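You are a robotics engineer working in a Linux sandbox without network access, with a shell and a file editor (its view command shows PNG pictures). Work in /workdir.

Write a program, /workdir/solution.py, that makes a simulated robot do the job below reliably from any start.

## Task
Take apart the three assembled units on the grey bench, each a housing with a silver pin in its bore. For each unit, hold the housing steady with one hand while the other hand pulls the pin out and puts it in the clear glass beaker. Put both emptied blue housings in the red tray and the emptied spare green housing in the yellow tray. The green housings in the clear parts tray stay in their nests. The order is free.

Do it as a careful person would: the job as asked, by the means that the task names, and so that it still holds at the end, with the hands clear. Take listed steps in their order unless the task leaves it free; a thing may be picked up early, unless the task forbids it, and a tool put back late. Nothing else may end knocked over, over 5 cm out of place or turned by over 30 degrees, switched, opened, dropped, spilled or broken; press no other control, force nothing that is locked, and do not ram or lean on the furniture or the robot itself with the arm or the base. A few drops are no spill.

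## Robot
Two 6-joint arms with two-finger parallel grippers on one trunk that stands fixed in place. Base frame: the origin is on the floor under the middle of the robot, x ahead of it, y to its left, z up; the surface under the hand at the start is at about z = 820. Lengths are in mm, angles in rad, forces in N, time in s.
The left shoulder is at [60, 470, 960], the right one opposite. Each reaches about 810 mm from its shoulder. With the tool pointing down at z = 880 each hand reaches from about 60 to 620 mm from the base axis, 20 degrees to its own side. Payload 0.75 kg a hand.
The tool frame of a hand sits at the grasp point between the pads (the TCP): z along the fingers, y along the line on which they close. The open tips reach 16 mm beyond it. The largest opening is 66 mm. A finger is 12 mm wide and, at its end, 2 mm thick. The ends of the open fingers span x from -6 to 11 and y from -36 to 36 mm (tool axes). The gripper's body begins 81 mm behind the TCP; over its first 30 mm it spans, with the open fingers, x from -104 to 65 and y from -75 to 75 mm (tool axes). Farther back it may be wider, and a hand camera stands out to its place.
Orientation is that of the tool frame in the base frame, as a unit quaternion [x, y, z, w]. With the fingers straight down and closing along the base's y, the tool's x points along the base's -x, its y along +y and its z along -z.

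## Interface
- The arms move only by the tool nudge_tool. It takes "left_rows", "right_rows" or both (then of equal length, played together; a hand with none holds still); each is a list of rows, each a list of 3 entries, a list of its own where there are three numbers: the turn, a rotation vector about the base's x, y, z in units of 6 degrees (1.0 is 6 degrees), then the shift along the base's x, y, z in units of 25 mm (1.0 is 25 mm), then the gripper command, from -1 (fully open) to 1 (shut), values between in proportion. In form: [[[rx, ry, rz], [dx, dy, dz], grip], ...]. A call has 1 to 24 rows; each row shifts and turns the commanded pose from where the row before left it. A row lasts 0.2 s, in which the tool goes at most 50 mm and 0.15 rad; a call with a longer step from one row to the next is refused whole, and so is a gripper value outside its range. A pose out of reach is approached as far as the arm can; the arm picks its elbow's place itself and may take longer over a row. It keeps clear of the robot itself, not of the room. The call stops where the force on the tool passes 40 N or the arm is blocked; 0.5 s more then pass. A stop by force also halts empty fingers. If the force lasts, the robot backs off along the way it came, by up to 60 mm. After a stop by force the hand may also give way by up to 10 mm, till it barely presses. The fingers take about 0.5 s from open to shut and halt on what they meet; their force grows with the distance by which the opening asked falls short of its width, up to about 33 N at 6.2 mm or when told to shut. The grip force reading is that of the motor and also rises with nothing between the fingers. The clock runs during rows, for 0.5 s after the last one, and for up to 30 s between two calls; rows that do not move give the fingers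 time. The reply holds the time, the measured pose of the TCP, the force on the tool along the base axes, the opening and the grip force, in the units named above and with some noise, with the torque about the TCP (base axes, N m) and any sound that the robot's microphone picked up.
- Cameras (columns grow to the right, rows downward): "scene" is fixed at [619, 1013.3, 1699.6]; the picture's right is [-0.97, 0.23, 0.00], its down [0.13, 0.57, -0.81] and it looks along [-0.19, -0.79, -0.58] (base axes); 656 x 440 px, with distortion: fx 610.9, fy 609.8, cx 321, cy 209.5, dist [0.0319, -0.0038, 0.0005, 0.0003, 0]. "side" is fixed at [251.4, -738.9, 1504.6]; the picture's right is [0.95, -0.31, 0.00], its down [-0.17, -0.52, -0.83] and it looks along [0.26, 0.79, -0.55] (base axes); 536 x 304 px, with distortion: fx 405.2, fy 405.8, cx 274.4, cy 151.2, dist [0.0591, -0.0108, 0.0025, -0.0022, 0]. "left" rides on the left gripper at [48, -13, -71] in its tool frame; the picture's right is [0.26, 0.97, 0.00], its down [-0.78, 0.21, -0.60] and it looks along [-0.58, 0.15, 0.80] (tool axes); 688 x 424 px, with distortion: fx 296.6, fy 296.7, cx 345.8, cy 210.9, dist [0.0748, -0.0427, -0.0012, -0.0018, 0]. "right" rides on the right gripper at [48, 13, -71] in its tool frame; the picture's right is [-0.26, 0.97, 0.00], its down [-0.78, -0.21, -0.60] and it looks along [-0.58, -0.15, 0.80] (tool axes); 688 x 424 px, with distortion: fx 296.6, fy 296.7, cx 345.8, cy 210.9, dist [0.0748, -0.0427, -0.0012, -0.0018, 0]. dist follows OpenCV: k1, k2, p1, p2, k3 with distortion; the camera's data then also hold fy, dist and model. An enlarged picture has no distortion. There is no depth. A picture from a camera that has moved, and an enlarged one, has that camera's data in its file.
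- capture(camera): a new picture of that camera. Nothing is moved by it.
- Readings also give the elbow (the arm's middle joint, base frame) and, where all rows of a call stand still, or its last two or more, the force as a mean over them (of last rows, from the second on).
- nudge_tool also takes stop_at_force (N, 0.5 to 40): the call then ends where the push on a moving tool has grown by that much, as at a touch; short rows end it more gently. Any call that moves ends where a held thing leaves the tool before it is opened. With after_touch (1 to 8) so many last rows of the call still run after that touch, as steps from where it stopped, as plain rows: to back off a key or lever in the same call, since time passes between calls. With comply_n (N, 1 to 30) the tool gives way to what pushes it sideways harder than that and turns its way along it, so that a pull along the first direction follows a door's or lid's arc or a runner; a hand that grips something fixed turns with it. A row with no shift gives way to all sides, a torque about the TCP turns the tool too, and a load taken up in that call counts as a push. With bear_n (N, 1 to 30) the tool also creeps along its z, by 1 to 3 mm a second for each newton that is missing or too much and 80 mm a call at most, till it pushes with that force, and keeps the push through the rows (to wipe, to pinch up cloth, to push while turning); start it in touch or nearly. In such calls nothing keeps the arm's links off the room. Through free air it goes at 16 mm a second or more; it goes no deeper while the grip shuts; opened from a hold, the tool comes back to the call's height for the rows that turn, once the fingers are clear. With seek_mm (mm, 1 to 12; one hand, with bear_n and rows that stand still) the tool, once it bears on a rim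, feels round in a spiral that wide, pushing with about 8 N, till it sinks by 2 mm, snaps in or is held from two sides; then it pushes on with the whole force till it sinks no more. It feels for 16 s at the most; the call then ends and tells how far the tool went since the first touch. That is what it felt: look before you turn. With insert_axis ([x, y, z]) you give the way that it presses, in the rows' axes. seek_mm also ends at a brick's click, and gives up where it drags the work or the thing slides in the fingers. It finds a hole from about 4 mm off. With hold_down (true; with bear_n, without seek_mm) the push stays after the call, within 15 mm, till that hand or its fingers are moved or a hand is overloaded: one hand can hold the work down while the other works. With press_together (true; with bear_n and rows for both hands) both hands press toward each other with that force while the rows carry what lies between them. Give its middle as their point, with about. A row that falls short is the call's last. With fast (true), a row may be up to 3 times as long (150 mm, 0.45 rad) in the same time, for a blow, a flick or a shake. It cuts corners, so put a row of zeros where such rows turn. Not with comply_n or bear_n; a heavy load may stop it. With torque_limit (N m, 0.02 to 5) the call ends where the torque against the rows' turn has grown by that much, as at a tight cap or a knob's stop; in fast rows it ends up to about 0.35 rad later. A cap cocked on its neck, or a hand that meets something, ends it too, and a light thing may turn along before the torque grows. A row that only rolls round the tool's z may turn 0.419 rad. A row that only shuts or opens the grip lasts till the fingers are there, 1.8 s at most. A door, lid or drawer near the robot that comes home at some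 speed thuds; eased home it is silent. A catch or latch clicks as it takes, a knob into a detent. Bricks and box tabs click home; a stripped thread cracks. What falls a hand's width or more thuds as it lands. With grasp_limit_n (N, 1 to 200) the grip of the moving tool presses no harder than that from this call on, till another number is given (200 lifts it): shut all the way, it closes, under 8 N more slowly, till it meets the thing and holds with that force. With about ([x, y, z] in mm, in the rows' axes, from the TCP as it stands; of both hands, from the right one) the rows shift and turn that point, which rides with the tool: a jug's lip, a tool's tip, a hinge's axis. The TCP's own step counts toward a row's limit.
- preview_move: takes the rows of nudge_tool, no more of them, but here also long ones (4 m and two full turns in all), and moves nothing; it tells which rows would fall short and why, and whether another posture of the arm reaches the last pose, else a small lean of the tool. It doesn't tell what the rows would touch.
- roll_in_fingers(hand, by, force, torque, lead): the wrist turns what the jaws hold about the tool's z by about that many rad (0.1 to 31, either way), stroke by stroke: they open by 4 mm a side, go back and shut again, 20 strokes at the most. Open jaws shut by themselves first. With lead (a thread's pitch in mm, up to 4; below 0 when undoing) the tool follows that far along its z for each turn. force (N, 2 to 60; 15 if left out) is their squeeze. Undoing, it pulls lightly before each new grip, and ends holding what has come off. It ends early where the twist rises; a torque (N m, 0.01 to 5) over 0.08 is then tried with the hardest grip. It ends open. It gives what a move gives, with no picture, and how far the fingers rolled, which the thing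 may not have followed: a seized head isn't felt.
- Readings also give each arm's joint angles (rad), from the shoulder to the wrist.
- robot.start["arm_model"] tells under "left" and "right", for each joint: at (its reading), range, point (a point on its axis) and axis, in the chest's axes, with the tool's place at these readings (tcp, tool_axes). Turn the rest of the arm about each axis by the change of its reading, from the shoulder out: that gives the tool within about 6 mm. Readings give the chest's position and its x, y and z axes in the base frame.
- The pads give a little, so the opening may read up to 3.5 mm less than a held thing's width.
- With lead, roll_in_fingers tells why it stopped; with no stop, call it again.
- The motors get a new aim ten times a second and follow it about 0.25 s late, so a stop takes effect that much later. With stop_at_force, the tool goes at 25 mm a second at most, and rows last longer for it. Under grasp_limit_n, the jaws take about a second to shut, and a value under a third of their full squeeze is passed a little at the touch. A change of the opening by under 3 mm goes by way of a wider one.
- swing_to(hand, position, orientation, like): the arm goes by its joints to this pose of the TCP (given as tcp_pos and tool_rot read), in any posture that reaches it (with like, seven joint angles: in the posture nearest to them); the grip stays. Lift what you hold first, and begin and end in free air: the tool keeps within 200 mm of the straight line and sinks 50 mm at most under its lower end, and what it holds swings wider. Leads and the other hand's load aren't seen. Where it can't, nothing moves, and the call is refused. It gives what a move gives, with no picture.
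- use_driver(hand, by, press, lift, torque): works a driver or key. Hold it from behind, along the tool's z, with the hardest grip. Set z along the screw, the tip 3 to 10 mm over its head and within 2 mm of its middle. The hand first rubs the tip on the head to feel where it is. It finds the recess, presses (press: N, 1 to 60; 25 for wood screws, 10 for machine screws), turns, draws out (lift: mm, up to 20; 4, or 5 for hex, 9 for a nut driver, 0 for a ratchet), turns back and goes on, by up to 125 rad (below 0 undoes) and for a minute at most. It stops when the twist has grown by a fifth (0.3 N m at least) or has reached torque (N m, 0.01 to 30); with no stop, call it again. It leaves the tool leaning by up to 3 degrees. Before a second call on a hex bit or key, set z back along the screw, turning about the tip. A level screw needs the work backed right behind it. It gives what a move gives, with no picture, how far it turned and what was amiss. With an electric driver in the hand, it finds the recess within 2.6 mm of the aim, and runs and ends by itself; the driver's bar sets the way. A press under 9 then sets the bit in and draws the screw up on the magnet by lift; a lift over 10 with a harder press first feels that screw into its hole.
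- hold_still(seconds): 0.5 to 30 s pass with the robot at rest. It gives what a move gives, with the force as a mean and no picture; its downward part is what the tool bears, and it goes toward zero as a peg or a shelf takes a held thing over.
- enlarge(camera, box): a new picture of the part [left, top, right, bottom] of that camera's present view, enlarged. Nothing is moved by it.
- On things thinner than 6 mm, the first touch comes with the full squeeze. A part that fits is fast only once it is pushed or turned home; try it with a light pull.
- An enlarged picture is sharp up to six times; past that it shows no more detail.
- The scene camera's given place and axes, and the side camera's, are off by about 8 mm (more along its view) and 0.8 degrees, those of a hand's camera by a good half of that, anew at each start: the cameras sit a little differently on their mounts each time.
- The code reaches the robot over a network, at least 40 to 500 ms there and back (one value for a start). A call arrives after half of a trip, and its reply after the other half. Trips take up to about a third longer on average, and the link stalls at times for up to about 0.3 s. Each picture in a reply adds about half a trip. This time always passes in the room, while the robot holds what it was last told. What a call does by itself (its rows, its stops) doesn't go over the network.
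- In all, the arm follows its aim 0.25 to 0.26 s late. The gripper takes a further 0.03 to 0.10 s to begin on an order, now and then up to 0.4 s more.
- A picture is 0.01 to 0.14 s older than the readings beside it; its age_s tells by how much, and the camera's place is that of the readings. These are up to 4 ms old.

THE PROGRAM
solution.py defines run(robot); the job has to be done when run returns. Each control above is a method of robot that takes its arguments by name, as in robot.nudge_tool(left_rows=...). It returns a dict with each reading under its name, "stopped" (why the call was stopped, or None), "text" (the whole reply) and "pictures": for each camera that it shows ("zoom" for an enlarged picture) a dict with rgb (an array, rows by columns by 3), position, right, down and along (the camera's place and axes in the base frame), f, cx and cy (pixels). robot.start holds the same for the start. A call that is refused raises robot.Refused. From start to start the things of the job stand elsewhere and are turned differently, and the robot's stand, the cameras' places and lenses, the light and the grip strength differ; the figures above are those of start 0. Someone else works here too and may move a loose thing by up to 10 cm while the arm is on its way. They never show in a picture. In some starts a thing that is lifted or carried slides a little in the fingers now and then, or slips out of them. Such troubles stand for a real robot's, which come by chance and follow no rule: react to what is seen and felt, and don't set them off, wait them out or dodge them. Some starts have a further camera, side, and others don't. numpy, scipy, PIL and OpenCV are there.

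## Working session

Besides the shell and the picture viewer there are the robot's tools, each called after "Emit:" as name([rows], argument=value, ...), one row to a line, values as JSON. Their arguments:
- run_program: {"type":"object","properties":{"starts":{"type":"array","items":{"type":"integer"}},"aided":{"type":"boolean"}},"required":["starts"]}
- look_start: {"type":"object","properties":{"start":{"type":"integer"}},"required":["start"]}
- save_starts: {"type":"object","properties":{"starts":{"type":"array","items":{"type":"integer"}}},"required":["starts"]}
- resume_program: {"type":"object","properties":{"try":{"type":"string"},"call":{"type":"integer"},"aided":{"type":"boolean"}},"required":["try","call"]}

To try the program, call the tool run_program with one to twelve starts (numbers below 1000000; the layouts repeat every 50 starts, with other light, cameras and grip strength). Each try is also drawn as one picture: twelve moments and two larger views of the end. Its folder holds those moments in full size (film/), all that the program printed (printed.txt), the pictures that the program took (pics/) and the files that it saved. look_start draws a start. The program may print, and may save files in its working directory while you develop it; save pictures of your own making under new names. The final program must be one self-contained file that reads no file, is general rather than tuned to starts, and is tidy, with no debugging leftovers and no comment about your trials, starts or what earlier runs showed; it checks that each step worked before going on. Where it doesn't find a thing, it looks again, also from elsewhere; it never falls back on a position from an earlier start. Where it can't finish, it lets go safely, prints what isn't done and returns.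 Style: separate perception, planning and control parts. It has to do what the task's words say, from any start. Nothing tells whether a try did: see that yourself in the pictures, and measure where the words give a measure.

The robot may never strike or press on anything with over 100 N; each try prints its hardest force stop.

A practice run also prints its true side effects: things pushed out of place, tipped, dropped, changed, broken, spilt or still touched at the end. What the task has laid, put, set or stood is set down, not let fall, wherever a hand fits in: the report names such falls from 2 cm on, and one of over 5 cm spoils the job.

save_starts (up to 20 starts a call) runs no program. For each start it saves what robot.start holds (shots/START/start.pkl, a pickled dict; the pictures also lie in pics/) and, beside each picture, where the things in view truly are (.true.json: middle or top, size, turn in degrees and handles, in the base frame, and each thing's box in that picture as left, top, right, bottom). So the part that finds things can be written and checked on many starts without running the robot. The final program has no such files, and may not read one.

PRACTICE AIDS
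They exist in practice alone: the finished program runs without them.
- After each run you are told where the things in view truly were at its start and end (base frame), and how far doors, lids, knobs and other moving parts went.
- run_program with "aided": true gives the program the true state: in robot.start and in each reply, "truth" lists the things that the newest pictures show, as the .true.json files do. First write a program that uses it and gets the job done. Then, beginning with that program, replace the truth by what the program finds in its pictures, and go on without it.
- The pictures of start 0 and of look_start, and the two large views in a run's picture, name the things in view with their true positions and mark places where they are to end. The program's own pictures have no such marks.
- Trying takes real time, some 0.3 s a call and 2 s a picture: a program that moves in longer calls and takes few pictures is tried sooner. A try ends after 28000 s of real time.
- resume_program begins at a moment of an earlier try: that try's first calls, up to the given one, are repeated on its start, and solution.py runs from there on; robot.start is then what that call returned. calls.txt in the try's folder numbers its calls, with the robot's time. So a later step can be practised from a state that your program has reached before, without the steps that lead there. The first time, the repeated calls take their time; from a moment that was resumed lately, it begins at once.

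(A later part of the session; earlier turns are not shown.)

```bash
cd /workdir; cat src/c_glass.py src/d_world.py
```

```text
# ---- The beaker: its rim shows as a thin dark ring ----

RIM = circle(BEAKER_RIM, BEAKER_HEIGHT, 72)


def ridge(inner, middle, outer):
    """How much darker a spot is than both of its neighbours, as a share of their brightness."""
    ground = np.minimum(inner, outer)
    return np.where(np.minimum(ground, middle) > 0, np.clip((ground - middle) / (ground + 15), -0.1, None), 0)


def ring_scores(view, xs, ys, z, radii, contrast):
    """A contrast between rings of these radii, averaged round each place of a level 1 mm grid."""
    border = int(max(radii)) + 2
    wide = [np.arange(axis[0] - border, axis[-1] + border + 0.5) for axis in (xs, ys)]
    plane = np.stack(np.meshgrid(*wide, [z], indexing="ij"), -1)[:, :, 0]
    level = sample(view.brightness * ~view.hidden, view.pixels(plane))

    def ring_point(radius, heading):
        x, y = np.round(border + radius * along(heading)[:2]).astype(int)
        return level[x:x + len(xs), y:y + len(ys)]

    return np.mean([np.minimum(contrast(*(ring_point(radius, heading) for radius in radii)), 0.3)
                    for heading in range(0, 360, 9)], 0)


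def best_rim_place(views, x_range, y_range):
    """The place that the views together take for the beaker's, and the strength of their vote."""
    xs, ys = np.arange(*x_range), np.arange(*y_range)
    slack = 1 if len(views) == 1 else 7
    scores = [ring_scores(view, xs, ys, BENCH + BEAKER_HEIGHT, BEAKER_RIM + np.array([-4, 0, 4]), ridge)
              for view in views]
    votes = sum(ndimage.maximum_filter(score, slack) for score in scores)
    row, column = np.unravel_index(np.argmax(ndimage.uniform_filter(votes, slack)), votes.shape)
    return standing(xs[row], ys[column]), float(votes[row, column])


def sight_rim(view, pose, reach, spread):
    """Fit the rim to a dark ring within reach of where this pose puts it; None if there is too little."""
    camera, middle = view.pose, pose.place(BEAKER_HEIGHT * UP)
    scale, (ray, distance) = view.scale_at(middle), (middle - camera.p, length(middle - camera.p))
    on_rim = view.pixels(pose.place(RIM))
    if np.mean(view.shows(on_rim)) < 0.75 or -ray[2] < 0.3 * distance:
        return None
    grey = ndimage.gaussian_filter(view.brightness, max(0.3, 0.6 * scale)) * ~view.hidden
    tangent = np.roll(on_rim, -1, 0) - np.roll(on_rim, 1, 0)
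    across = tangent[:, ::-1] * [1, -1] / np.maximum(np.linalg.norm(tangent, axis=1), 1e-6)[:, None]

    def darkness(pixels, normals):
        return ridge(*(sample(grey, pixels + side * (2.6 * scale + 1) * normals) for side in (-1, 0, 1)))

    steps = np.arange(-reach, reach + 0.1, 1.0)
    sideways = np.stack(np.meshgrid(steps, steps), -1).reshape(-1, 2) @ camera.R[:, :2].T
    depths = np.arange(-3, 4) * 0.025
    shifts = np.vstack([sideways + depth * ray for depth in depths if abs(depth) * distance <= reach])
    votes = np.minimum(darkness(view.pixels(pose.place(RIM[::2]) + shifts[:, None]), across[::2]), 0.3).mean(1)
    pose = pose.shifted(shifts[np.argmax(votes)])

    lines = view.pixels(pose.place(RIM))[:, None] + np.linspace(-1, 1, 31)[:, None] * (2 * scale + 1) * across[:, None]
    dark = darkness(lines, across[:, None])
    rows, darkest = np.arange(len(RIM)), np.argmax(dark, 1)
    points = lines[rows, darkest]
    found = (dark[rows, darkest] > 0.14) & (darkest % 30 != 0) & view.shows(points)
    enough = 0.45 * view.shows(on_rim).sum()
    if found.sum() < enough:
        return None
    sighting = Sighting(view, [RIM], view.flatten(points[found]), pose, grain=GRAIN["beaker"]).refine(spread, (1.5, 0))
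    return sighting if sighting.agreement * found.sum() >= 0.9 * enough else None


# ---- Pins: they mirror what is round them, so only their edges tell where they are ----
# A pin's lie is a row of six numbers: its middle, and the direction of its axis.

FAINT_PIN, CLEAR_PIN = 0.15, 0.33  # the least score for a pin that is expected, and for one that is not


def pin_outlines(lies, size, eye):
    """Two polylines for each lie as seen from a point: the near end, and the flanks with the far end."""
    middles, axes = lies[:, None, :3], lies[:, None, 3:]
    rays = middles - eye
    axes = axes * np.where((axes * rays).sum(2, keepdims=True) > 0, -1, 1)
    sideways = unit_vectors(np.cross(axes, rays))
    frames = np.concatenate([sideways, np.cross(sideways, axes), axes], 1)
    near = circle(PIN_RADIUS - 0.6, size / 2 - 0.8, 20)
    flank = box([PIN_RADIUS], [0], np.linspace(size / 2 - 2, 2 - size / 2, 8))
    far = circle(PIN_RADIUS - 0.3, 0.5 - size / 2, 16)[15:8:-1]
    return [middles + line @ frames
            for line in (np.vstack([near, near[:1]]), np.vstack([flank, far, flank[::-1] * [-1, 1, 1]]))]


class EdgeMap:
    """The direction and clarity of a view's edges, for scoring lies that are given from an origin."""

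    def __init__(self, view, origin):
        self.view, self.camera, self.scale = view, view.pose.shifted(-origin), view.scale_at(origin)
        sigma = max(0.7, 0.35 * self.scale)
        down, right = (sigma * ndimage.gaussian_filter(np.log(view.image + 25), (sigma, sigma, 0), order)
                       for order in ((1, 0, 0), (0, 1, 0)))
        square = np.mean((right + 1j * down) ** 2, 2)  # squared, opposite slopes count alike
        self.field = np.pad(square / (np.abs(square) + 0.012 ** 2), 1)
        self.open = np.pad(~view.nearly_hidden, 1)
        self.blurred = {}

    def explain(self, points, border=2.5, filled=True):
        """Pass over the edges on the outline of something known and, if filled, within it."""
        mask = np.zeros(self.open.shape, np.uint8)
        outline = cv2.convexHull(np.round(self.view.pixels(points, self.camera) + 1).astype(np.int32))
        cv2.polylines(mask, [outline], True, 1, int(border * self.scale) + 1)
        if filled:
            cv2.fillConvexPoly(mask, outline, 1)
        self.open, self.blurred = self.open & (mask == 0), {}

    def scores(self, lies, size, tolerance=0.0):
        """The evidence within a tolerance of each outline; stretches that fall together count once."""
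        if tolerance not in self.blurred:
            self.blurred[tolerance] = (1 + tolerance / 2) * ndimage.gaussian_filter(
                self.field * self.open, tolerance * self.scale)
        facing = np.abs((unit_vectors(lies[:, :3] - self.camera.p) * lies[:, 3:]).sum(1))
        shares = 1.6 * np.minimum(1, 0.3 + 1.5 * facing), np.minimum(1, 4 * (1 - facing))
        total = 0
        for line, share in zip(pin_outlines(lies, size, self.camera.p), shares):
            pixels = self.view.pixels(line, self.camera)
            steps = np.diff(pixels[..., 0] + 1j * pixels[..., 1])
            middles = np.clip((pixels[:, 1:] + pixels[:, :-1]) / 2 + 1.5, 0, self.view.size + 1).astype(int)
            at, spans = (middles[..., 1], middles[..., 0]), np.abs(steps) + 1e-9
            lengthwise = -(self.blurred[tolerance][at] * steps.conj() ** 2).real / spans
            total += share * (lengthwise - 0.2 * spans * self.open[at]).sum(1)
        return total / self.scale / 200


def best_lie(maps, size, guesses, merit):
    """Refine the most promising guesses by their edges and their merit on other grounds.

    Returns the best rating, the part of it that the edges give, and the lie that has it.
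    """
    def rate(lies, tolerance):
        return np.concatenate([np.mean([edges.scores(part, size, tolerance) for edges in maps], 0) + merit(part)
                               for part in np.array_split(lies, len(lies) // 8000 + 1)])

    random, lies, sight = np.random.default_rng(0), guesses, unit_vectors(maps[0].camera.p)
    for keep, tolerance, spreads in ((150, 1.5, (2.5, 1.5)), (30, 0.7, (1.5, 1.0, 0.7)),
                                     (6, 0.0, (1.5, 1.0, 0.6, 0.4, 0.3))):
        lies = lies[np.argsort(-rate(lies, tolerance))[:keep]]
        for spread in spreads:
            shape = (len(lies), 6000 // keep)
            noise = random.normal(0, spread, shape + (6,)) * random.random(shape + (1,)) * np.repeat([1, 0.03], 3)
            noise[..., :3] += random.normal(0, spread, shape + (1,)) * sight
            noise[:, 0] = 0
            trials = lies[:, None] + noise
            trials[..., 3:] = unit_vectors(trials[..., 3:])
            ratings = rate(trials.reshape(-1, 6), tolerance).reshape(shape)
            lies = trials[np.arange(len(lies)), ratings.argmax(1)]
    best = lies[[ratings.max(1).argmax()]]
    return ratings.max(), ratings.max() - merit(best)[0], best[0]


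def lowest_levels(lies, size):
    return lies[:, 2] - size / 2 * np.abs(lies[:, 5]) - PIN_RADIUS * np.hypot(lies[:, 3], lies[:, 4])


def depths_in_wall(lies, size):
    """How deep each lie, given from the beaker's foot, is in its wall."""
    ends = lies[:, None, :3] + np.array([[1 - size / 2], [size / 2 - 1]]) * lies[:, None, 3:]
    outward, axes = unit_vectors(ends * [1, 1, 0]), lies[:, None, 3:]
    edges = ends + PIN_RADIUS * unit_vectors(outward - axes * (outward * axes).sum(2, keepdims=True))
    above = np.maximum(0, edges[..., 2] - BEAKER_HEIGHT)
    return (np.hypot(edges[..., 0], edges[..., 1]) - 0.6 * above).max(1) - BEAKER_BORE


def depths_in_pin(lies, size, other):
    """Roughly how deep each lie is in another pin."""
    steps = np.linspace(-1, 1, 4)[:, None] * (size / 2 - PIN_RADIUS)
    own, half = lies[:, None, :3] + steps * lies[:, None, 3:] - other.lie[:3], other.size / 2 - PIN_RADIUS
    nearest = np.clip(own @ other.lie[3:], -half, half)[..., None] * other.lie[3:]
    return 2 * PIN_RADIUS - np.linalg.norm(own - nearest, axis=2).min(1)


def lies_on_grid(reach, step, level, axis):
    steps = np.arange(-reach, reach + 0.1, step)
    return np.pad(box(steps, steps, [level]), ((0, 0), (0, 3))) + np.r_[0, 0, 0, axis]


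@functools.lru_cache(maxsize=None)
def lies_in_beaker(size, highest):
    """Lies of all kinds that the beaker has room for, with their lowest point below some level."""
    random = np.random.default_rng(0)
    lies = np.c_[random.uniform([-22, -22, 14], [22, 22, 95], (300000, 3)),
                 unit_vectors(random.normal(size=(300000, 3)) * [1, 1, 1.5])]
    lowest = lowest_levels(lies, size)
    lies[:, 2] -= np.where(lowest < 12, lowest - BEAKER_FLOOR, 0)
    return np.vstack([lies_on_grid(21, 1.5, BEAKER_FLOOR + size / 2, UP),
                      lies[(depths_in_wall(lies, size) < 3) & (lowest < highest)][:50000]])


def fit_in_beaker(maps, candidates, settled, alone):
    """The best lie for one of some like pins beside those already settled; see best_lie."""
    size, former = candidates[0].size, np.array([pin.lie for pin in candidates])
    trust = np.array([0.15 if pin.located else 0.04 for pin in candidates])

    def merit(lies):
        height = lowest_levels(lies, size) - BEAKER_FLOOR
        depths = [-height, depths_in_wall(lies, size)] + [depths_in_pin(lies, size, pin) for pin in settled]
        standing_up = np.exp((np.abs(lies[:, 5]) - 1) / 0.002 - height ** 2 / 8)
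        unmoved = np.exp((np.abs(lies[:, 3:] @ former[:, 3:].T) - 1) / 0.03
                         - np.square(lies[:, None, :3] - former[:, :3]).sum(2) / 50)
        return (0.05 * standing_up + (trust * unmoved).max(1) - (0.008 if alone else 0.001) * height
                - 0.03 * np.maximum(np.array(depths) - 1.5, 0).sum(0))

    return best_lie(maps, size, np.vstack([former, lies_in_beaker(size, 12 if alone else 65)]), merit)


def bore_evidence(views, housing):
    """How clearly some views show a pin in a housing."""
    size = PIN_LENGTH[housing.kind]
    lies = lies_on_grid(3, 0.5, size / 2, UP)
    return np.mean([EdgeMap(view, housing.pose.p).scores(lies, size, 0.5).max() for view in views])


def fit_on_bench(maps, size, reach):
    """The best lie for a pin that rests on the bench or a tray's floor within reach of the maps' origin."""
    def merit(lies):
        return -0.03 * np.maximum(np.abs(lowest_levels(lies, size) - TRAY_FLOOR / 2) - 2, 0)

    guesses = [lies_on_grid(reach, 3.0, PIN_RADIUS, along(heading)) for heading in range(0, 180, 12)]
    return best_lie(maps, size, np.vstack(guesses + [lies_on_grid(reach, 2.0, size / 2, UP)]), merit)


# ======================================================================================
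# Perception: the scene and the robot's own errors, estimated together
# ======================================================================================

FIXED_CAMERA_DOUBT = np.array([0.8] * 3 + [10.0] * 3)
JOINT_DOUBT = np.array([1.0, 1.0, 1.3, 3.0, 2.5, 3.0])
STAND_DOUBT = np.array([3.0] * 3)
SLACK_DOUBT = np.array([0.3] * 3 + [1.2] * 3)
ANYWHERE = np.array([0.3, 0.3, 60.0, 100.0, 100.0, 0.7])
NUDGED = np.array([1.0, 1.0, 3.0, 3.0, 3.0, 1.2])
JOLTED = np.array([0.0, 0.0, 0.0, 8.0, 8.0, 0.0])
SHAPE_DOUBT = {"housing": np.array([0.4] * 3 + [0.3] * 3), "beaker": np.array([0.5] * 3 + [0.8] * 3),
               "tray": np.array([0.5] * 3 + [1.5] * 3)}


class FixedCamera:
    def __init__(self, picture):
        self.errors = np.zeros(6)
        self.overview = View(picture, self)

    @staticmethod
    def viewpoint(view, errors):
        return view.stated.varied(errors)


class Arm:
    """An arm as it truly is. Its errors are six joint offsets, a shift of its stand, and a slack
    at the tool that holds only near the present posture."""

    def __init__(self, name, shoulder):
        self.name, self.side = name, SIDES[name]
        self.linkage = Linkage(shoulder)
        self.errors = np.zeros(15)
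        self.posture = None  # as read
        self.mount = None  # the camera in the tool frame
        self.opening = FULL_OPENING
        self.load = None

    def pose_at(self, posture, errors=None):
        errors = self.errors if errors is None else errors
        return self.linkage.tool(posture + errors[:6]).shifted(errors[6:9]).varied(errors[9:])

    def posture_for(self, pose):
        return self.linkage.posture(pose.varied(-self.errors[9:]).shifted(-self.errors[6:9])) - self.errors[:6]

    @property
    def pose(self):
        return self.pose_at(self.posture)

    def viewpoint(self, view, errors):
        return self.pose_at(view.posture, errors) @ self.mount

    def hide_fingers(self, view):
        """The fingers mirror the colours round them, so their dark tone alone does not mark them."""
        view.hide(view.covered_by([self.mount.local(part + [0, sign * self.opening / 2, 0])
                                   for sign in (-1, 1) for part in finger_parts(sign)]))

    def hide_load(self, view):
        mask = view.covered_by([self.mount.local(self.load.grip.place(part)) for part in self.load.parts])
        view.hide(ndimage.binary_dilation(mask, iterations=4))


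class Thing:
    """A housing or tray, named by its colour, or the beaker."""

    def __init__(self, kind, pose):
        self.kind, self.base, self.errors = kind, pose, np.zeros(6)
        self.sort = "housing" if kind in TRAY_FOR else "beaker" if kind == "beaker" else "tray"
        self.with_pin = kind in TRAY_FOR
< truncated lines 297-333 >
... or else the pin of one of this colour."""
    colour: str
    grip: Pose
    housing: Thing = None
    blocked: tuple = ()  # the bearings in the beaker at which it has not gone down

    @property
    def parts(self):
        return SOLIDS[self.colour] if self.housing else [PIN_SOLID[self.colour]]

    @property
    def width(self):
        return 2 * (BOSS_RADIUS[self.colour] if self.housing else PIN_RADIUS)


@dataclass(eq=False)
class Pin:
    """A pin that is neither in a bore nor in a hand. While in the beaker, its lie is given from its foot."""
    colour: str
    lie: np.ndarray
    located: bool = False  # whether its place has been confirmed since it left the hand

    @property
    def size(self):
        return PIN_LENGTH[self.colour]

    @property
    def footing(self):
        """The place on the bench below its middle, turned along it if it has toppled."""
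        return standing(*self.lie[:2], bearing(self.lie[3:]) if abs(self.lie[5]) < 0.9 else 0.0)

    def pose(self, end=1):
        """The frame at one of its ends whose z runs along it and whose y is level."""
        axis = end * self.lie[3:]
        axes = turn([0, 0, bearing(axis)]) @ turn([0, np.degrees(np.arccos(np.clip(axis[2], -1, 1))), 0])
        return Pose(self.lie[:3] - self.size / 2 * axis, axes)


class Estimator:
    """A Kalman filter over the errors of cameras, arms and things."""

    def __init__(self):
        self.slots = {}
        self.covariance = np.zeros((0, 0))

    def enrol(self, owner, spread):
        self.slots[owner] = len(self.covariance) + np.arange(len(spread))
        self.covariance = np.pad(self.covariance, (0, len(spread)))
        self.loosen(owner, spread)

    def loosen(self, owner, spread, keep=1.0):
        """Keep only a share of what is known of an owner's errors, and add this spread."""
        slot, keep = self.slots[owner], keep * np.ones(len(spread))
        owner.errors *= keep
        self.covariance[slot] *= keep[:, None]
        self.covariance[:, slot] *= keep
        self.covariance[slot, slot] += np.square(spread)

    def linked(self, view, thing):
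        """The slots and errors that bear on a view of a thing, and the relative pose they give."""
        camera, split = view.camera, len(view.camera.errors)

        def relative(errors):
            return camera.viewpoint(view, errors[:split]).inverse() @ thing.base.varied(errors[split:])

        return np.r_[self.slots[camera], self.slots[thing]], np.r_[camera.errors, thing.errors], relative

    def doubt(self, view, thing):
        """The spread of a thing's turn and shift as it should appear in a view."""
        slots, errors, relative = self.linked(view, thing)
        camera, expected = view.pose, thing.pose
        _, jacobian = slopes(lambda x: expected.change_to(camera @ relative(x)), errors)
        return np.sqrt(np.diag(jacobian @ self.covariance[np.ix_(slots, slots)] @ jacobian.T))

    def update(self, thing, sighting, gate=25.0):
        """Take a sighting in, unless it contradicts what is known."""
        slots, prior, relative = self.linked(sighting.view, thing)
        weights, offset = sighting.as_measurement()
        shape = weights * SHAPE_DOUBT[thing.sort]
        errors = prior
        for _ in range(3):
            misfit, jacobian = slopes(
                lambda x: weights @ sighting.pose.change_to(sighting.camera @ relative(x)) + offset, errors)
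            surprise = jacobian @ (errors - prior) - misfit
            cross = self.covariance[:, slots] @ jacobian.T
            trust = np.linalg.inv(jacobian @ cross[slots] + shape @ shape.T + np.eye(6))
            change = cross @ trust @ surprise
            errors = prior + change[slots]
        if surprise @ trust @ surprise > gate:
            return False
        for owner, slot in self.slots.items():
            owner.errors += change[slot]
        self.covariance -= cross @ trust @ cross.T
        thing.seen_in = thing.measured_in = sighting.view
        return True


class World:
    """What is known of the robot and of the things of the job."""

    def __init__(self, start):
        self.estimator = Estimator()
        self.things = []
        self.dropped, self.strays = [], []  # the pins in the beaker, and those that fell elsewhere
        self.row = None  # the middle of the units as they stood at first
        self.cameras = {name: FixedCamera(picture) for name, picture in start["pictures"].items()
                        if name not in SIDES}
        self.arms = {name: Arm(name, np.add(start["chest position"], start["arm_model"][name]["point"][1]))
                     for name in SIDES}
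        for camera in self.cameras.values():
            self.estimator.enrol(camera, FIXED_CAMERA_DOUBT)
        for arm in self.arms.values():
            self.estimator.enrol(arm, np.r_[JOINT_DOUBT, STAND_DOUBT, SLACK_DOUBT])

    def all_of(self, *kinds):
        return [thing for thing in self.things if thing.kind in kinds]

    def the(self, kind):
        if not self.all_of(kind):
            raise Setback(f"the {Thing(kind, None)} was not found")
        return self.all_of(kind)[0]

    def missing(self):
        """The kinds of which too few have been found."""
        return [kind for kind, count in {**HOW_MANY, "beaker": 1}.items() if len(self.all_of(kind)) < count]

    def waiting(self):
        """The housings that are neither in a hand nor done with."""
        return [housing for housing in self.all_of(*TRAY_FOR) if not housing.carried and (
            housing.with_pin or not any(tray.holds(housing.pose.p) for tray in self.all_of(TRAY_FOR[housing.kind])))]

    def other(self, arm):
        return next(other for other in self.arms.values() if other is not arm)

    def add(self, kind, pose):
        thing = Thing(kind, pose)
        self.things.append(thing)
        self.estimator.enrol(thing, ANYWHERE)
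        return thing

    def put(self, thing, pose, spread):
        thing.base = pose
        self.estimator.loosen(thing, spread, keep=0.0)

    def unload(self, arm):
        """Note where a hand's load has gone, whether it was let go or slipped out."""
        load, arm.load = arm.load, None
        pose, half = arm.pose @ load.grip, PIN_LENGTH[load.colour] / 2
        if load.housing:
            floors = [tray.pose.p[2] + TRAY_FLOOR for tray in self.all_of(*TRAY_FOR.values()) if tray.holds(pose.p)]
            self.put(load.housing, standing(*pose.p[:2], pose.yaw, max([BENCH] + floors)), NUDGED)
            load.housing.carried, load.housing.seen_in = False, None
            return
        beaker = self.the("beaker")
        offset = (pose.p - beaker.pose.p)[:2]
        if length(offset) < AT_WALL + 6:
            offset *= AT_WALL / max(AT_WALL, length(offset))
            self.dropped.append(Pin(load.colour, np.r_[offset, BEAKER_FLOOR + half, UP]))
            self.estimator.loosen(beaker, JOLTED)
        else:
            self.strays.append(Pin(load.colour, np.r_[pose.p[:2], BENCH + half, UP]))

    def arm_moved(self, arm, posture):
        """The slack measured in one posture fades with the distance from it."""
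        if arm.posture is not None:
            change = arm.linkage.tool(arm.posture).change_to(arm.linkage.tool(posture))
            keep = np.exp(-length(change[:3]) / 60 - length(change[3:]) / 400)
            self.estimator.loosen(arm, np.r_[np.zeros(9), SLACK_DOUBT * np.sqrt(1 - keep ** 2)],
                                  np.r_[np.ones(9), np.full(6, keep)])
        arm.posture = posture

    def observe(self, view):
        """Follow the things that a view shows, also those that are new or have been moved."""
        if view.camera in self.arms.values() and view.camera.load:
            view.camera.hide_load(view)
        blobs = {colour: find_blobs(view, colour) for colour in HOW_MANY}
        for colour in HOW_MANY:
            for thing in self.all_of(colour):
                if not thing.carried:
                    self.follow(view, thing, blobs[colour])
        for colour in HOW_MANY:
            for blob in sorted(blobs[colour], key=lambda blob: -blob.area):
                self.identify(view, blob, colour)
        for beaker in self.all_of("beaker"):
            self.follow_beaker(view, beaker)

    def follow(self, view, thing, blobs):
        """Fit a thing where it is expected; the blobs that it explains are taken off the list."""
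        doubt = self.estimator.doubt(view, thing)
        error = 2 * length(doubt[3:]) + 1
        own = [blob for blob in blobs if thing.covers(view, view.flatten(blob.middle), error)[0]]
        if not own:
            return
        edge = np.vstack([blob.edge for blob in own])
        for twin in self.all_of(thing.kind):  # the blobs of two like things may run together
            if twin is not thing and not twin.carried:
                edge = edge[~twin.covers(view, edge, error)]
        if len(edge) < 24:
            return
        sighting = Sighting(view, SOLIDS[thing.kind], edge, thing.pose, thing.occluder, GRAIN[thing.sort])
        sighting.refine(2 * doubt + 0.3, (error, error / 3, 0))
        if sighting.spill > 0.15:
            return
        if sighting.agreement > 0.35 and sighting.coverage > 0.2 and self.estimator.update(thing, sighting):
            thing.seen_in = view
        elif np.mean(Sighting(view, SOLIDS[thing.kind], edge, thing.pose).gaps() > error) < 0.03:
            thing.seen_in = view
        else:
            return
        blobs[:] = [blob for blob in blobs if blob not in own]

    def identify(self, view, blob, colour):
        """Take an unexplained blob for a thing that has been moved, or for one not seen before."""
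        place = view.on_level(blob.middle, BENCH + 10)
        is_housing = colour in TRAY_FOR
        full = FLANGE_LENGTH * FLANGE_WIDTH if is_housing else TRAY_WIDTH * TRAY_LENGTH
        if not in_work_area(place) or not 0.1 < blob.area / view.scale_at(place) ** 2 / full < 2.6:
            return
        unseen = [thing for thing in self.all_of(colour) if thing.seen_in is not view and not thing.carried]
        thing = min(unseen, key=lambda thing: length(thing.pose.p - place), default=None)
        is_new = len(self.all_of(colour)) < HOW_MANY[colour] and not (is_housing and place[0] > TWO_HANDED_REACH)
        if thing is None or length(thing.pose.p - place) > (65 if is_new else 150):
            if not is_new:
                return
            thing = None
        occluder = thing.occluder if thing else PIN_SOLID.get(colour)
        spread = 2 * self.estimator.doubt(view, thing) + 0.5 if thing else np.array([2, 2, 0, 0, 0, 15.0])
        sighting = fit_blob(view, blob, colour, occluder, spread)
        if not sighting.convincing:
            return
        thing = thing or self.add(colour, standing(*sighting.pose.p[:2], sighting.pose.yaw))
        if abs(wrap(sighting.pose.yaw - thing.pose.yaw)) > 90:
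            sighting.pose = sighting.pose @ standing(0, 0, 180, 0)
        self.accept(thing, sighting)

    def accept(self, thing, sighting):
        """Take in a trusted sighting; if it contradicts what is known, the thing has been moved."""
        if not self.estimator.update(thing, sighting):
            old, new = thing.footing, standing(*sighting.pose.p[:2], sighting.pose.yaw, thing.pose.p[2])
            for housing in self.all_of(*TRAY_FOR):
                if TRAY_FOR[housing.kind] == thing.kind and thing.holds(housing.pose.p):
                    self.put(housing, new @ old.inverse() @ housing.footing, 3 * NUDGED)
            self.put(thing, new, ANYWHERE)
            self.estimator.update(thing, sighting, gate=60.0)

    def follow_beaker(self, view, beaker):
        """Fit the rim where it is expected; the sighting, if it was taken in."""
        doubt = self.estimator.doubt(view, beaker)
        reach = min(20, 2.5 * length(doubt[3:]) + 3)
        sighting = sight_rim(view, beaker.pose, reach, np.r_[2 * doubt[:2] + 0.3, 1e-3, 2 * doubt[3:] + 2])
        if sighting and not self.estimator.update(beaker, sighting) and sighting.coverage > 0.7:
            self.estimator.loosen(beaker, JOLTED)
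            if view.camera in self.arms.values():
                self.estimator.loosen(view.camera, np.r_[np.zeros(9), 2 * SLACK_DOUBT])
            self.estimator.update(beaker, sighting)
        return sighting if beaker.measured_in is view else None

    def find_beaker(self, views):
        """Search the whole bench; views from several sides leave no room for a false match."""
        place, vote = best_rim_place(views, *WORK_AREA)
        if vote < 0.2:
            return
        beaker = (self.all_of("beaker") or [self.add("beaker", place)])[0]
        self.put(beaker, place, np.array([0.3, 0.3, 1e-3, 5, 5, 0.7]))
        for view in views:
            self.follow_beaker(view, beaker)

    def follow_dropped(self, rims):
        """Find how the pins lie in the beaker, the clearest first, from close sightings of its rim."""
        maps = [EdgeMap(rim.view, rim.pose.place(BEAKER_HEIGHT * UP) - BEAKER_HEIGHT * UP) for rim in rims]
        settled = []
        for edges in maps:
            edges.explain(RIM, 4.5, filled=False)
        while len(settled) < len(self.dropped):
            groups = [[pin for pin in self.dropped if pin.colour == colour and pin not in settled]
                      for colour in TRAY_FOR]
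            _, evidence, lie, group = max((fit_in_beaker(maps, group, settled, len(self.dropped) == 1) + (group,)
                                           for group in groups if group), key=lambda fit: fit[0])
            pin = min(group, key=lambda pin: length(pin.lie[:3] - lie[:3]))
            if evidence > FAINT_PIN:
                pin.lie, pin.located = lie, True
            settled.append(pin)
            for edges in maps:
                edges.explain(pin.pose().place(PIN_SOLID[pin.colour]))

    def find_stray(self, pin, views, middle, reach):
        """Look for a pin within reach of a point of the bench; True if these views show it there."""
        maps = [EdgeMap(view, middle) for view in views]
        known = [housing.pose.place(np.vstack(SOLIDS[housing.kind] + [PIN_SOLID[housing.kind]] * housing.with_pin))
                 for housing in self.all_of(*TRAY_FOR) if not housing.carried]
        known += [beaker.pose.place(cylinder(BEAKER_RIM, 0, BEAKER_HEIGHT)) for beaker in self.all_of("beaker")]
        known += [other.pose().place(PIN_SOLID[other.colour]) for other in self.strays
                  if other.located and other is not pin]
        for edges, points in itertools.product(maps, known):
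            edges.explain(points - middle)
        _, evidence, lie = fit_on_bench(maps, pin.size, reach)
        if evidence > CLEAR_PIN:
            pin.lie = np.r_[middle + lie[:3], np.copysign(1, lie[3:] @ pin.lie[3:]) * lie[3:]]
        return evidence > CLEAR_PIN


def in_work_area(point):
    return all(low < value < high for value, (low, high) in zip(point, WORK_AREA))
```

```bash
cd /workdir; sed -n 66,108p src/d_world.py; cat src/g_task.py
```

```text
    def __init__(self, kind, pose):
        self.kind, self.base, self.errors = kind, pose, np.zeros(6)
        self.sort = "housing" if kind in TRAY_FOR else "beaker" if kind == "beaker" else "tray"
        self.with_pin = kind in TRAY_FOR
        self.carried = False
        self.seen_in = None  # the last view that agreed with it
        self.measured_in = None  # the last one that showed enough to measure it

    def __str__(self):
        return self.kind if self.kind == self.sort else f"{self.kind} {self.sort}"

    @property
    def pose(self):
        return self.base.varied(self.errors)

    @property
    def footing(self):
        """Its pose without the estimate's tilt."""
        pose = self.pose
        return standing(*pose.p[:2], pose.yaw, pose.p[2])

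    @property
    def occluder(self):
        return PIN_SOLID[self.kind] if self.with_pin else None

    def holds(self, point):
        """Whether a point lies well within this tray."""
        return rectangle_gap(self.footing.local([point]), TRAY_WIDTH, TRAY_LENGTH, 12)[0] < -15

    def covers(self, view, points, margin):
        """Which of a view's flattened points lie within a margin (mm) of this thing's outline."""
        corners = view.pose.local(self.pose.place(np.vstack(SOLIDS[self.kind])))
        corners = corners[corners[:, 2] > NEAREST]
        if len(corners) < 30:
            return np.zeros(len(points), bool)
        return outside_by(silhouette(corners), points) < margin / corners[:, 2].mean()


@dataclass(eq=False)
class Load:
    """What a hand carries, at `grip` in its tool frame: a housing, or else the pin of one of this colour."""
    colour: str
    grip: Pose
# ======================================================================================
# Control: the steps of the job
# ======================================================================================

# The left hand's fingertips, heading and tilt for looking round; the right hand mirrors them.
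LOOKOUTS = (((330, 120, 1000), -20, 0), ((330, -20, 990), -65, 20), ((380, 260, 990), -85, 25))
LOOKOUT_SHIFTS = ((0, 0, 0), (45, 35, 15), (-30, -35, 30))  # each survey looks from elsewhere
SEARCH_PLACES, SEARCH_REACH = box((310, 470, 630), (-270, -90, 90, 270), [BENCH]), 95.0
MOST_SLIDE = 18.0  # how far a load may have slid in the fingers
MOST_ATTEMPTS, MOST_STEPS = 8, 36


class Job:
    def __init__(self, robot):
        self.world = World(robot.start)
        self.driver = Driver(robot, self.world)
        self.arms = list(self.world.arms.values())
        self.surveys = 0

    # ---- Getting about and looking ----

    def travel(self, arm, pose):
        if length(arm.pose.p - pose.p) > 12 or length(turn_between(arm.pose.R, pose.R)) > 4:
            self.driver.fly(arm, route(self.world, arm, arm.posture_for(pose)))

    def park(self, arm):
        self.driver.retreat(arm)
        if np.abs(arm.posture - parked(arm)).max() > 8:
            self.driver.fly(arm, route(self.world, arm, parked(arm)))

    def look_round(self, arm):
        self.park(self.world.other(arm))
        views, shift = [], LOOKOUT_SHIFTS[self.surveys % len(LOOKOUT_SHIFTS)]
        for tips, heading, tilt in LOOKOUTS:
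            self.travel(arm, hand_pose(np.add(tips, shift) * [1, arm.side, 1], heading * arm.side, tilt, TIPS))
            views.append(self.driver.picture(arm.name))
        self.park(arm)
        return views

    def survey(self):
        """Look at the bench with all cameras; the first survey also measures the hand cameras' mounts."""
        world = self.world
        own_views = {arm: self.look_round(arm) for arm in self.arms if not arm.load}
        views = [self.driver.look(name) for name in world.cameras]
        for arm, own in own_views.items():
            if not self.surveys:
                arm.mount, _ = fit_mount(own, arm.mount)
            present = arm.posture
            for view in own:
                world.arm_moved(arm, view.posture)
                world.observe(view)
            world.arm_moved(arm, present)
            views += own
        world.find_beaker(views)
        self.surveys += 1
        if world.row is None and world.all_of(*TRAY_FOR):
            world.row = np.mean([unit.pose.p[:2] for unit in world.all_of(*TRAY_FOR)], 0)

    def close_ups(self, point, reach):
        return [self.driver.close_up(name, point, reach) for name in self.world.cameras]

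    def look_into_beaker(self):
        """Find how the pins lie in the beaker; False if it is not where it was."""
        rims = [self.world.follow_beaker(view, beaker) for beaker in self.world.all_of("beaker")
                for view in self.close_ups(beaker.pose.p + 55 * UP, 85)]
        if any(rims):
            self.world.follow_dropped(list(filter(None, rims)))
        return any(rims)

    def take_stock(self):
        """Notice what has been moved, and search for what the fixed cameras do not show."""
        world = self.world
        if self.surveys:
            self.clear_hands()
            views = [self.driver.look(name) for name in world.cameras]
            needed = world.all_of(*TRAY_FOR.values()) + world.waiting()
            unchecked = [thing for thing in world.things if thing.seen_in is None and not thing.carried]
            if self.look_into_beaker() and all(thing.seen_in in views for thing in needed + unchecked):
                return
        for _ in LOOKOUT_SHIFTS:
            self.survey()
            if not world.missing() or self.surveys > len(LOOKOUT_SHIFTS):
                break
        self.look_into_beaker()

    def shows_pin(self, pin, middle):
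        return self.world.find_stray(pin, self.close_ups(middle, SEARCH_REACH + 30), middle, SEARCH_REACH)

    def look_beside_beaker(self, pin):
        """A pin that does not show in the beaker is hidden behind the others, unless it lies outside."""
        if self.shows_pin(pin, self.world.the("beaker").footing.p):
            self.world.dropped.remove(pin)
            self.world.strays.append(pin)
        pin.located = True

    def search_for(self, pin):
        """Look for a fallen pin in the bore below where it slipped, then farther and farther round."""
        place = pin.footing.p
        for housing in self.world.all_of(pin.colour):
            if (not housing.with_pin and length(housing.pose.p - place) < 40
                    and bore_evidence(self.close_ups(housing.pose.p + 30 * UP, 85), housing) > CLEAR_PIN):
                housing.with_pin = True
                self.world.strays.remove(pin)
                return
        pin.located = any(self.shows_pin(pin, middle) for middle in
                          [place] + sorted(SEARCH_PLACES, key=lambda middle: length(middle - place)))

    def watch(self, arm, thing, planned):
        """Look with a hand's camera; the thing must still be where the plan has it."""
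        view = self.driver.look(arm.name)
        change = planned.change_to(thing.footing)
        if length(change[3:]) > 14 or length(change[:3]) > 8:
            raise Setback(f"the {thing} has been moved")
        return view

    def confirm(self, arm, thing, planned, poses, views_wanted=1):
        """Look from one pose after another till enough views have measured a thing."""
        views = []
        for pose in poses:
            if views_wanted:
                self.travel(arm, pose)
                views.append(self.watch(arm, thing, planned))
                views_wanted -= (thing.seen_in if thing.sort == "tray" else thing.measured_in) is views[-1]
        if thing.seen_in not in views:
            raise Setback(f"the {arm.name} hand's camera does not show the {thing}")

    def arrive(self, arm, thing, planned, pose):
        """Travel to a pose before a thing, and make sure of the thing's place."""
        self.confirm(arm, thing, planned, [pose] + lookouts(self.world, arm, pose, planned.p + 10 * UP))
        self.travel(arm, pose)

    # ---- Gripping and letting go ----

    def reach_for(self, reach, thing, held=False):
        arm, planned = reach.arm, thing.footing
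        hover, near, grasp = reach.stops
        self.driver.aim_opening(arm, reach.opening)
        self.arrive(arm, thing, planned, planned @ hover)
        self.driver.advance(arm, thing.footing @ near, within=3.0, step=12.0)
        if self.watch(arm, thing, planned) is not thing.seen_in and not held:
            raise Setback(f"the {thing} is no longer before the {arm.name} hand")
        self.driver.advance(arm, thing.footing @ grasp, within=1.5)

    def shut_on(self, arm, width, what):
        """Grip with full force, but close no farther than that needs: a miss then flings nothing away."""
        self.driver.set_opening(arm, width - 8.5, shut=True)
        if not grips(arm, width):
            raise Setback(f"the {arm.name} hand missed the {what}")

    def let_go(self, arm):
        """Open a hand that carries nothing, and take it out the way it came."""
        if not arm.load and self.driver.shut[arm]:
            self.driver.set_opening(arm, min(FULL_OPENING, max(arm.opening + 20, PIN_OPENING)))
        self.driver.retreat(arm)

    def release(self, arm, opening):
        """Let go of the load, and see where it has come to rest."""
        self.world.unload(arm)
        self.driver.set_opening(arm, opening)
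        self.driver.retreat(arm)
        self.driver.look(arm.name)

    def clear_hands(self):
        for arm in sorted(self.arms, key=lambda arm: -arm.pose.p[2]):
            self.let_go(arm)
            self.park(arm)

    def put_aside(self, arm, load):
        """Stand a load on the bench, where either hand can take it up anew."""
        placing = plan_put_aside(self.world, arm, load)
        if not placing:
            raise Setback(f"the {arm.name} hand has no place for its load")
        above, down = placing.stops
        self.travel(arm, above)
        self.driver.advance(arm, down.shifted(MOST_SLIDE * UP), within=3.0)
        self.driver.lower(arm, down)
        self.release(arm, load.width + 12)

    # ---- Taking a unit apart ----

    def slide(self, parting):
        unit, arm = parting.unit, parting.slide.arm
        self.reach_for(parting.slide, unit)
        self.shut_on(arm, 2 * BOSS_RADIUS[unit.kind], "housing")
        grip = arm.pose.inverse() @ unit.footing
        try:
            self.driver.go(arm, parting.footing @ grip.inverse(), within=2.0, step=6.0)
        finally:
            slid = arm.pose @ grip
            self.world.put(unit, standing(*slid.p[:2], slid.yaw), NUDGED)
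            self.driver.trail[arm] = [unit.footing @ stop for stop in parting.slide.stops[:-1]]
        self.let_go(arm)
        self.driver.look(arm.name)

    def hold(self, reach, unit):
        self.reach_for(reach, unit)
        self.driver.touch_down(reach.arm, 4.5)
        self.world.estimator.loosen(unit, NUDGED)
        self.shut_on(reach.arm, FLANGE_WIDTH, "flange")
        unit.base = unit.base.turned(wrap(in_line_with(unit.footing, reach.arm.pose).yaw - unit.pose.yaw) * UP, unit.base.p)

    def pull(self, reach, unit):
        arm = reach.arm
        self.reach_for(reach, unit, held=True)
        self.shut_on(arm, 2 * PIN_RADIUS, "pin")
        grasp, lifted, away = (unit.footing @ pose for pose in [reach.stops[-1]] + reach.exits)
        unit.with_pin, arm.load = False, Load(unit.kind, reach.stops[-1].inverse())
        try:
            self.driver.go(arm, arm.pose.shifted(lifted.p - grasp.p), within=5.0, step=5.0)
        except Setback:
            if arm.load:  # the pin is not clear of the bore, so it is left there
                unit.with_pin, arm.load = True, None
            raise
        self.driver.trail[arm] = [away]
        self.driver.retreat(arm)

    def plan_drop(self, arm, load, beside_other=False):
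        spots = drop_spots(self.world.dropped, load.blocked)
        return plan_drop(self.world, arm, load.colour, load.grip, spots, beside_other)

    def drop(self, arm, load, reach=None):
        reach, beaker = reach or self.plan_drop(arm, load), self.world.the("beaker")
        if not reach:
            raise Setback(f"the {arm.name} hand cannot reach the beaker")
        planned = beaker.footing
        looks = lookouts(self.world, arm, reach.stops[1], planned.p + BEAKER_HEIGHT * UP)
        self.confirm(arm, beaker, planned, looks, views_wanted=2)
        before, above, inside, down = (standing(*beaker.pose.p[:2]) @ stop for stop in reach.stops)
        self.travel(arm, before)
        self.driver.advance(arm, above, within=3.0, step=12.0)
        self.driver.advance(arm, above.varied(above.change_to(inside) / 3), within=3.0)
        if self.driver.lower(arm, inside) or self.driver.lower(arm, down):
            load.blocked += (bearing((reach.stops[-1] @ load.grip).p),)
            foot = (arm.pose @ load.grip).p[2] - BENCH
            if foot > (45, 62, 75, 85)[min(3, len(load.blocked) - 1)]:
                raise Setback("the pin meets another in the beaker")
        self.release(arm, reach.opening)

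    def take_apart(self, _units):
        parting = PartingPlanner(self.world).next()
        if not parting:
            raise Setback("no unit can be reached with both hands")
        if parting.slide:
            self.slide(parting)
            return
        holder, puller = parting.hold.arm, parting.pull.arm
        self.hold(parting.hold, parting.unit)
        self.pull(parting.pull, parting.unit)
        dropping = self.plan_drop(puller, puller.load, beside_other=True)
        if dropping:
            self.drop(puller, puller.load, dropping)
        self.park(puller)
        self.let_go(holder)
        self.driver.look(holder.name)

    def fetch(self, pin):
        """Take up a pin that has fallen on the bench; if that fails, it is searched for anew."""
        reach, planned, pin.located = plan_fetch(self.world, pin), pin.footing, False
        if not reach:
            raise Setback("a fallen pin cannot be reached")
        arm = reach.arm
        self.driver.aim_opening(arm, reach.opening)
        self.travel(arm, planned @ reach.stops[0])
        if (not self.world.find_stray(pin, [self.driver.look(arm.name)], planned.p, 12.0)
                or abs(wrap(pin.footing.yaw - planned.yaw)) > 15):
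            raise Setback(f"the {arm.name} hand's camera does not show the fallen pin as expected")
        _, near, grasp = (pin.footing @ stop for stop in reach.stops)
        self.driver.advance(arm, near, within=3.0, step=12.0)
        self.driver.advance(arm, grasp, within=1.5)
        self.shut_on(arm, 2 * PIN_RADIUS, "pin")
        self.world.strays.remove(pin)
        foot = max(pin.pose(1), pin.pose(-1), key=lambda end: length(end.p - grasp.place(PADS)))
        self.lift(arm, Load(pin.colour, grasp.inverse() @ foot))

    # ---- Clearing a housing away ----

    def lift(self, arm, load):
        arm.load, self.driver.trail[arm] = load, [arm.pose.shifted(65 * UP)]
        self.driver.retreat(arm)

    def clear_away(self, housing):
        pick = plan_pick_up(self.world, housing)
        if not pick:
            raise Setback(f"a {housing} cannot be taken to its tray")
        self.reach_for(pick, housing)
        self.shut_on(pick.arm, 2 * BOSS_RADIUS[housing.kind], "housing")
        housing.carried = True
        self.lift(pick.arm, Load(housing.kind, pick.stops[-1].inverse(), housing))
        self.set_down(pick.arm, pick.arm.load)

    def set_down(self, arm, load):
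        tray = self.world.the(TRAY_FOR[load.colour])
        placing, planned = plan_set_down(self.world, arm, load.housing, load.grip), tray.footing
        if not placing:
            raise Setback(f"the {arm.name} hand cannot reach the {tray}")
        self.arrive(arm, tray, planned, planned @ placing.stops[0])
        _, above, down = (tray.footing @ stop for stop in placing.stops)
        self.driver.advance(arm, above, within=4.0, step=12.0)
        self.driver.advance(arm, down.shifted(MOST_SLIDE * UP), within=2.0)
        self.driver.lower(arm, down)
        self.release(arm, placing.opening)

    # ---- The whole job ----

    def open_steps(self):
        """The steps that can come next, each as (method, *arguments), the most pressing first."""
        world = self.world
        for arm in self.arms:
            if arm.load:
                return [(step, arm, arm.load)
                        for step in (self.set_down if arm.load.housing else self.drop, self.put_aside)]
        units = tuple(housing for housing in world.waiting() if housing.with_pin)
        return ([(self.look_beside_beaker, pin) for pin in world.dropped if not pin.located]
                + [(self.fetch if pin.located else self.search_for, pin) for pin in world.strays]
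                + [(self.clear_away, housing) for housing in world.waiting() if not housing.with_pin]
                + [(self.take_apart, units)] * bool(units))

    def work(self):
        """Go on till nothing is left to try. A step that keeps failing makes way for the others."""
        attempts = collections.Counter()
        for _ in range(MOST_STEPS):
            with contextlib.suppress(Setback):
                self.take_stock()
                steps = [step for step in self.open_steps() if attempts[step] < MOST_ATTEMPTS]
                if not steps:
                    return
                method, *arguments = step = min(steps, key=lambda step: attempts[step] // 4)
                attempts[step] += 1
                method(*arguments)

    def finish(self):
        """Leave the hands empty and clear, however far the job has got."""
        for arm in self.arms * 2:
            with contextlib.suppress(Setback):
                self.clear_hands()
                if arm.load:
                    self.put_aside(arm, arm.load)
                    self.park(arm)

    def undone(self):
        """What is left of the job, in words."""
        world = self.world
        notes = [f"a {Thing(kind, None)} was not found" for kind in world.missing()]
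        notes += [f"a {housing} " + ("still has its pin" if housing.with_pin else "is not in its tray")
                  for housing in world.waiting()]
        notes += [f"a {housing} was not seen in its tray" for housing in world.all_of(*TRAY_FOR)
                  if housing.seen_in is None and housing not in world.waiting()]
        notes += ["a pin fell and is not in the beaker" for _ in world.strays]
        return notes + [f"the {arm.name} hand still holds a part" for arm in self.arms if arm.load]


def run(robot):
    job = Job(robot)
    job.work()
    job.finish()
    for note in job.undone():
        print("Not done:", note)
```

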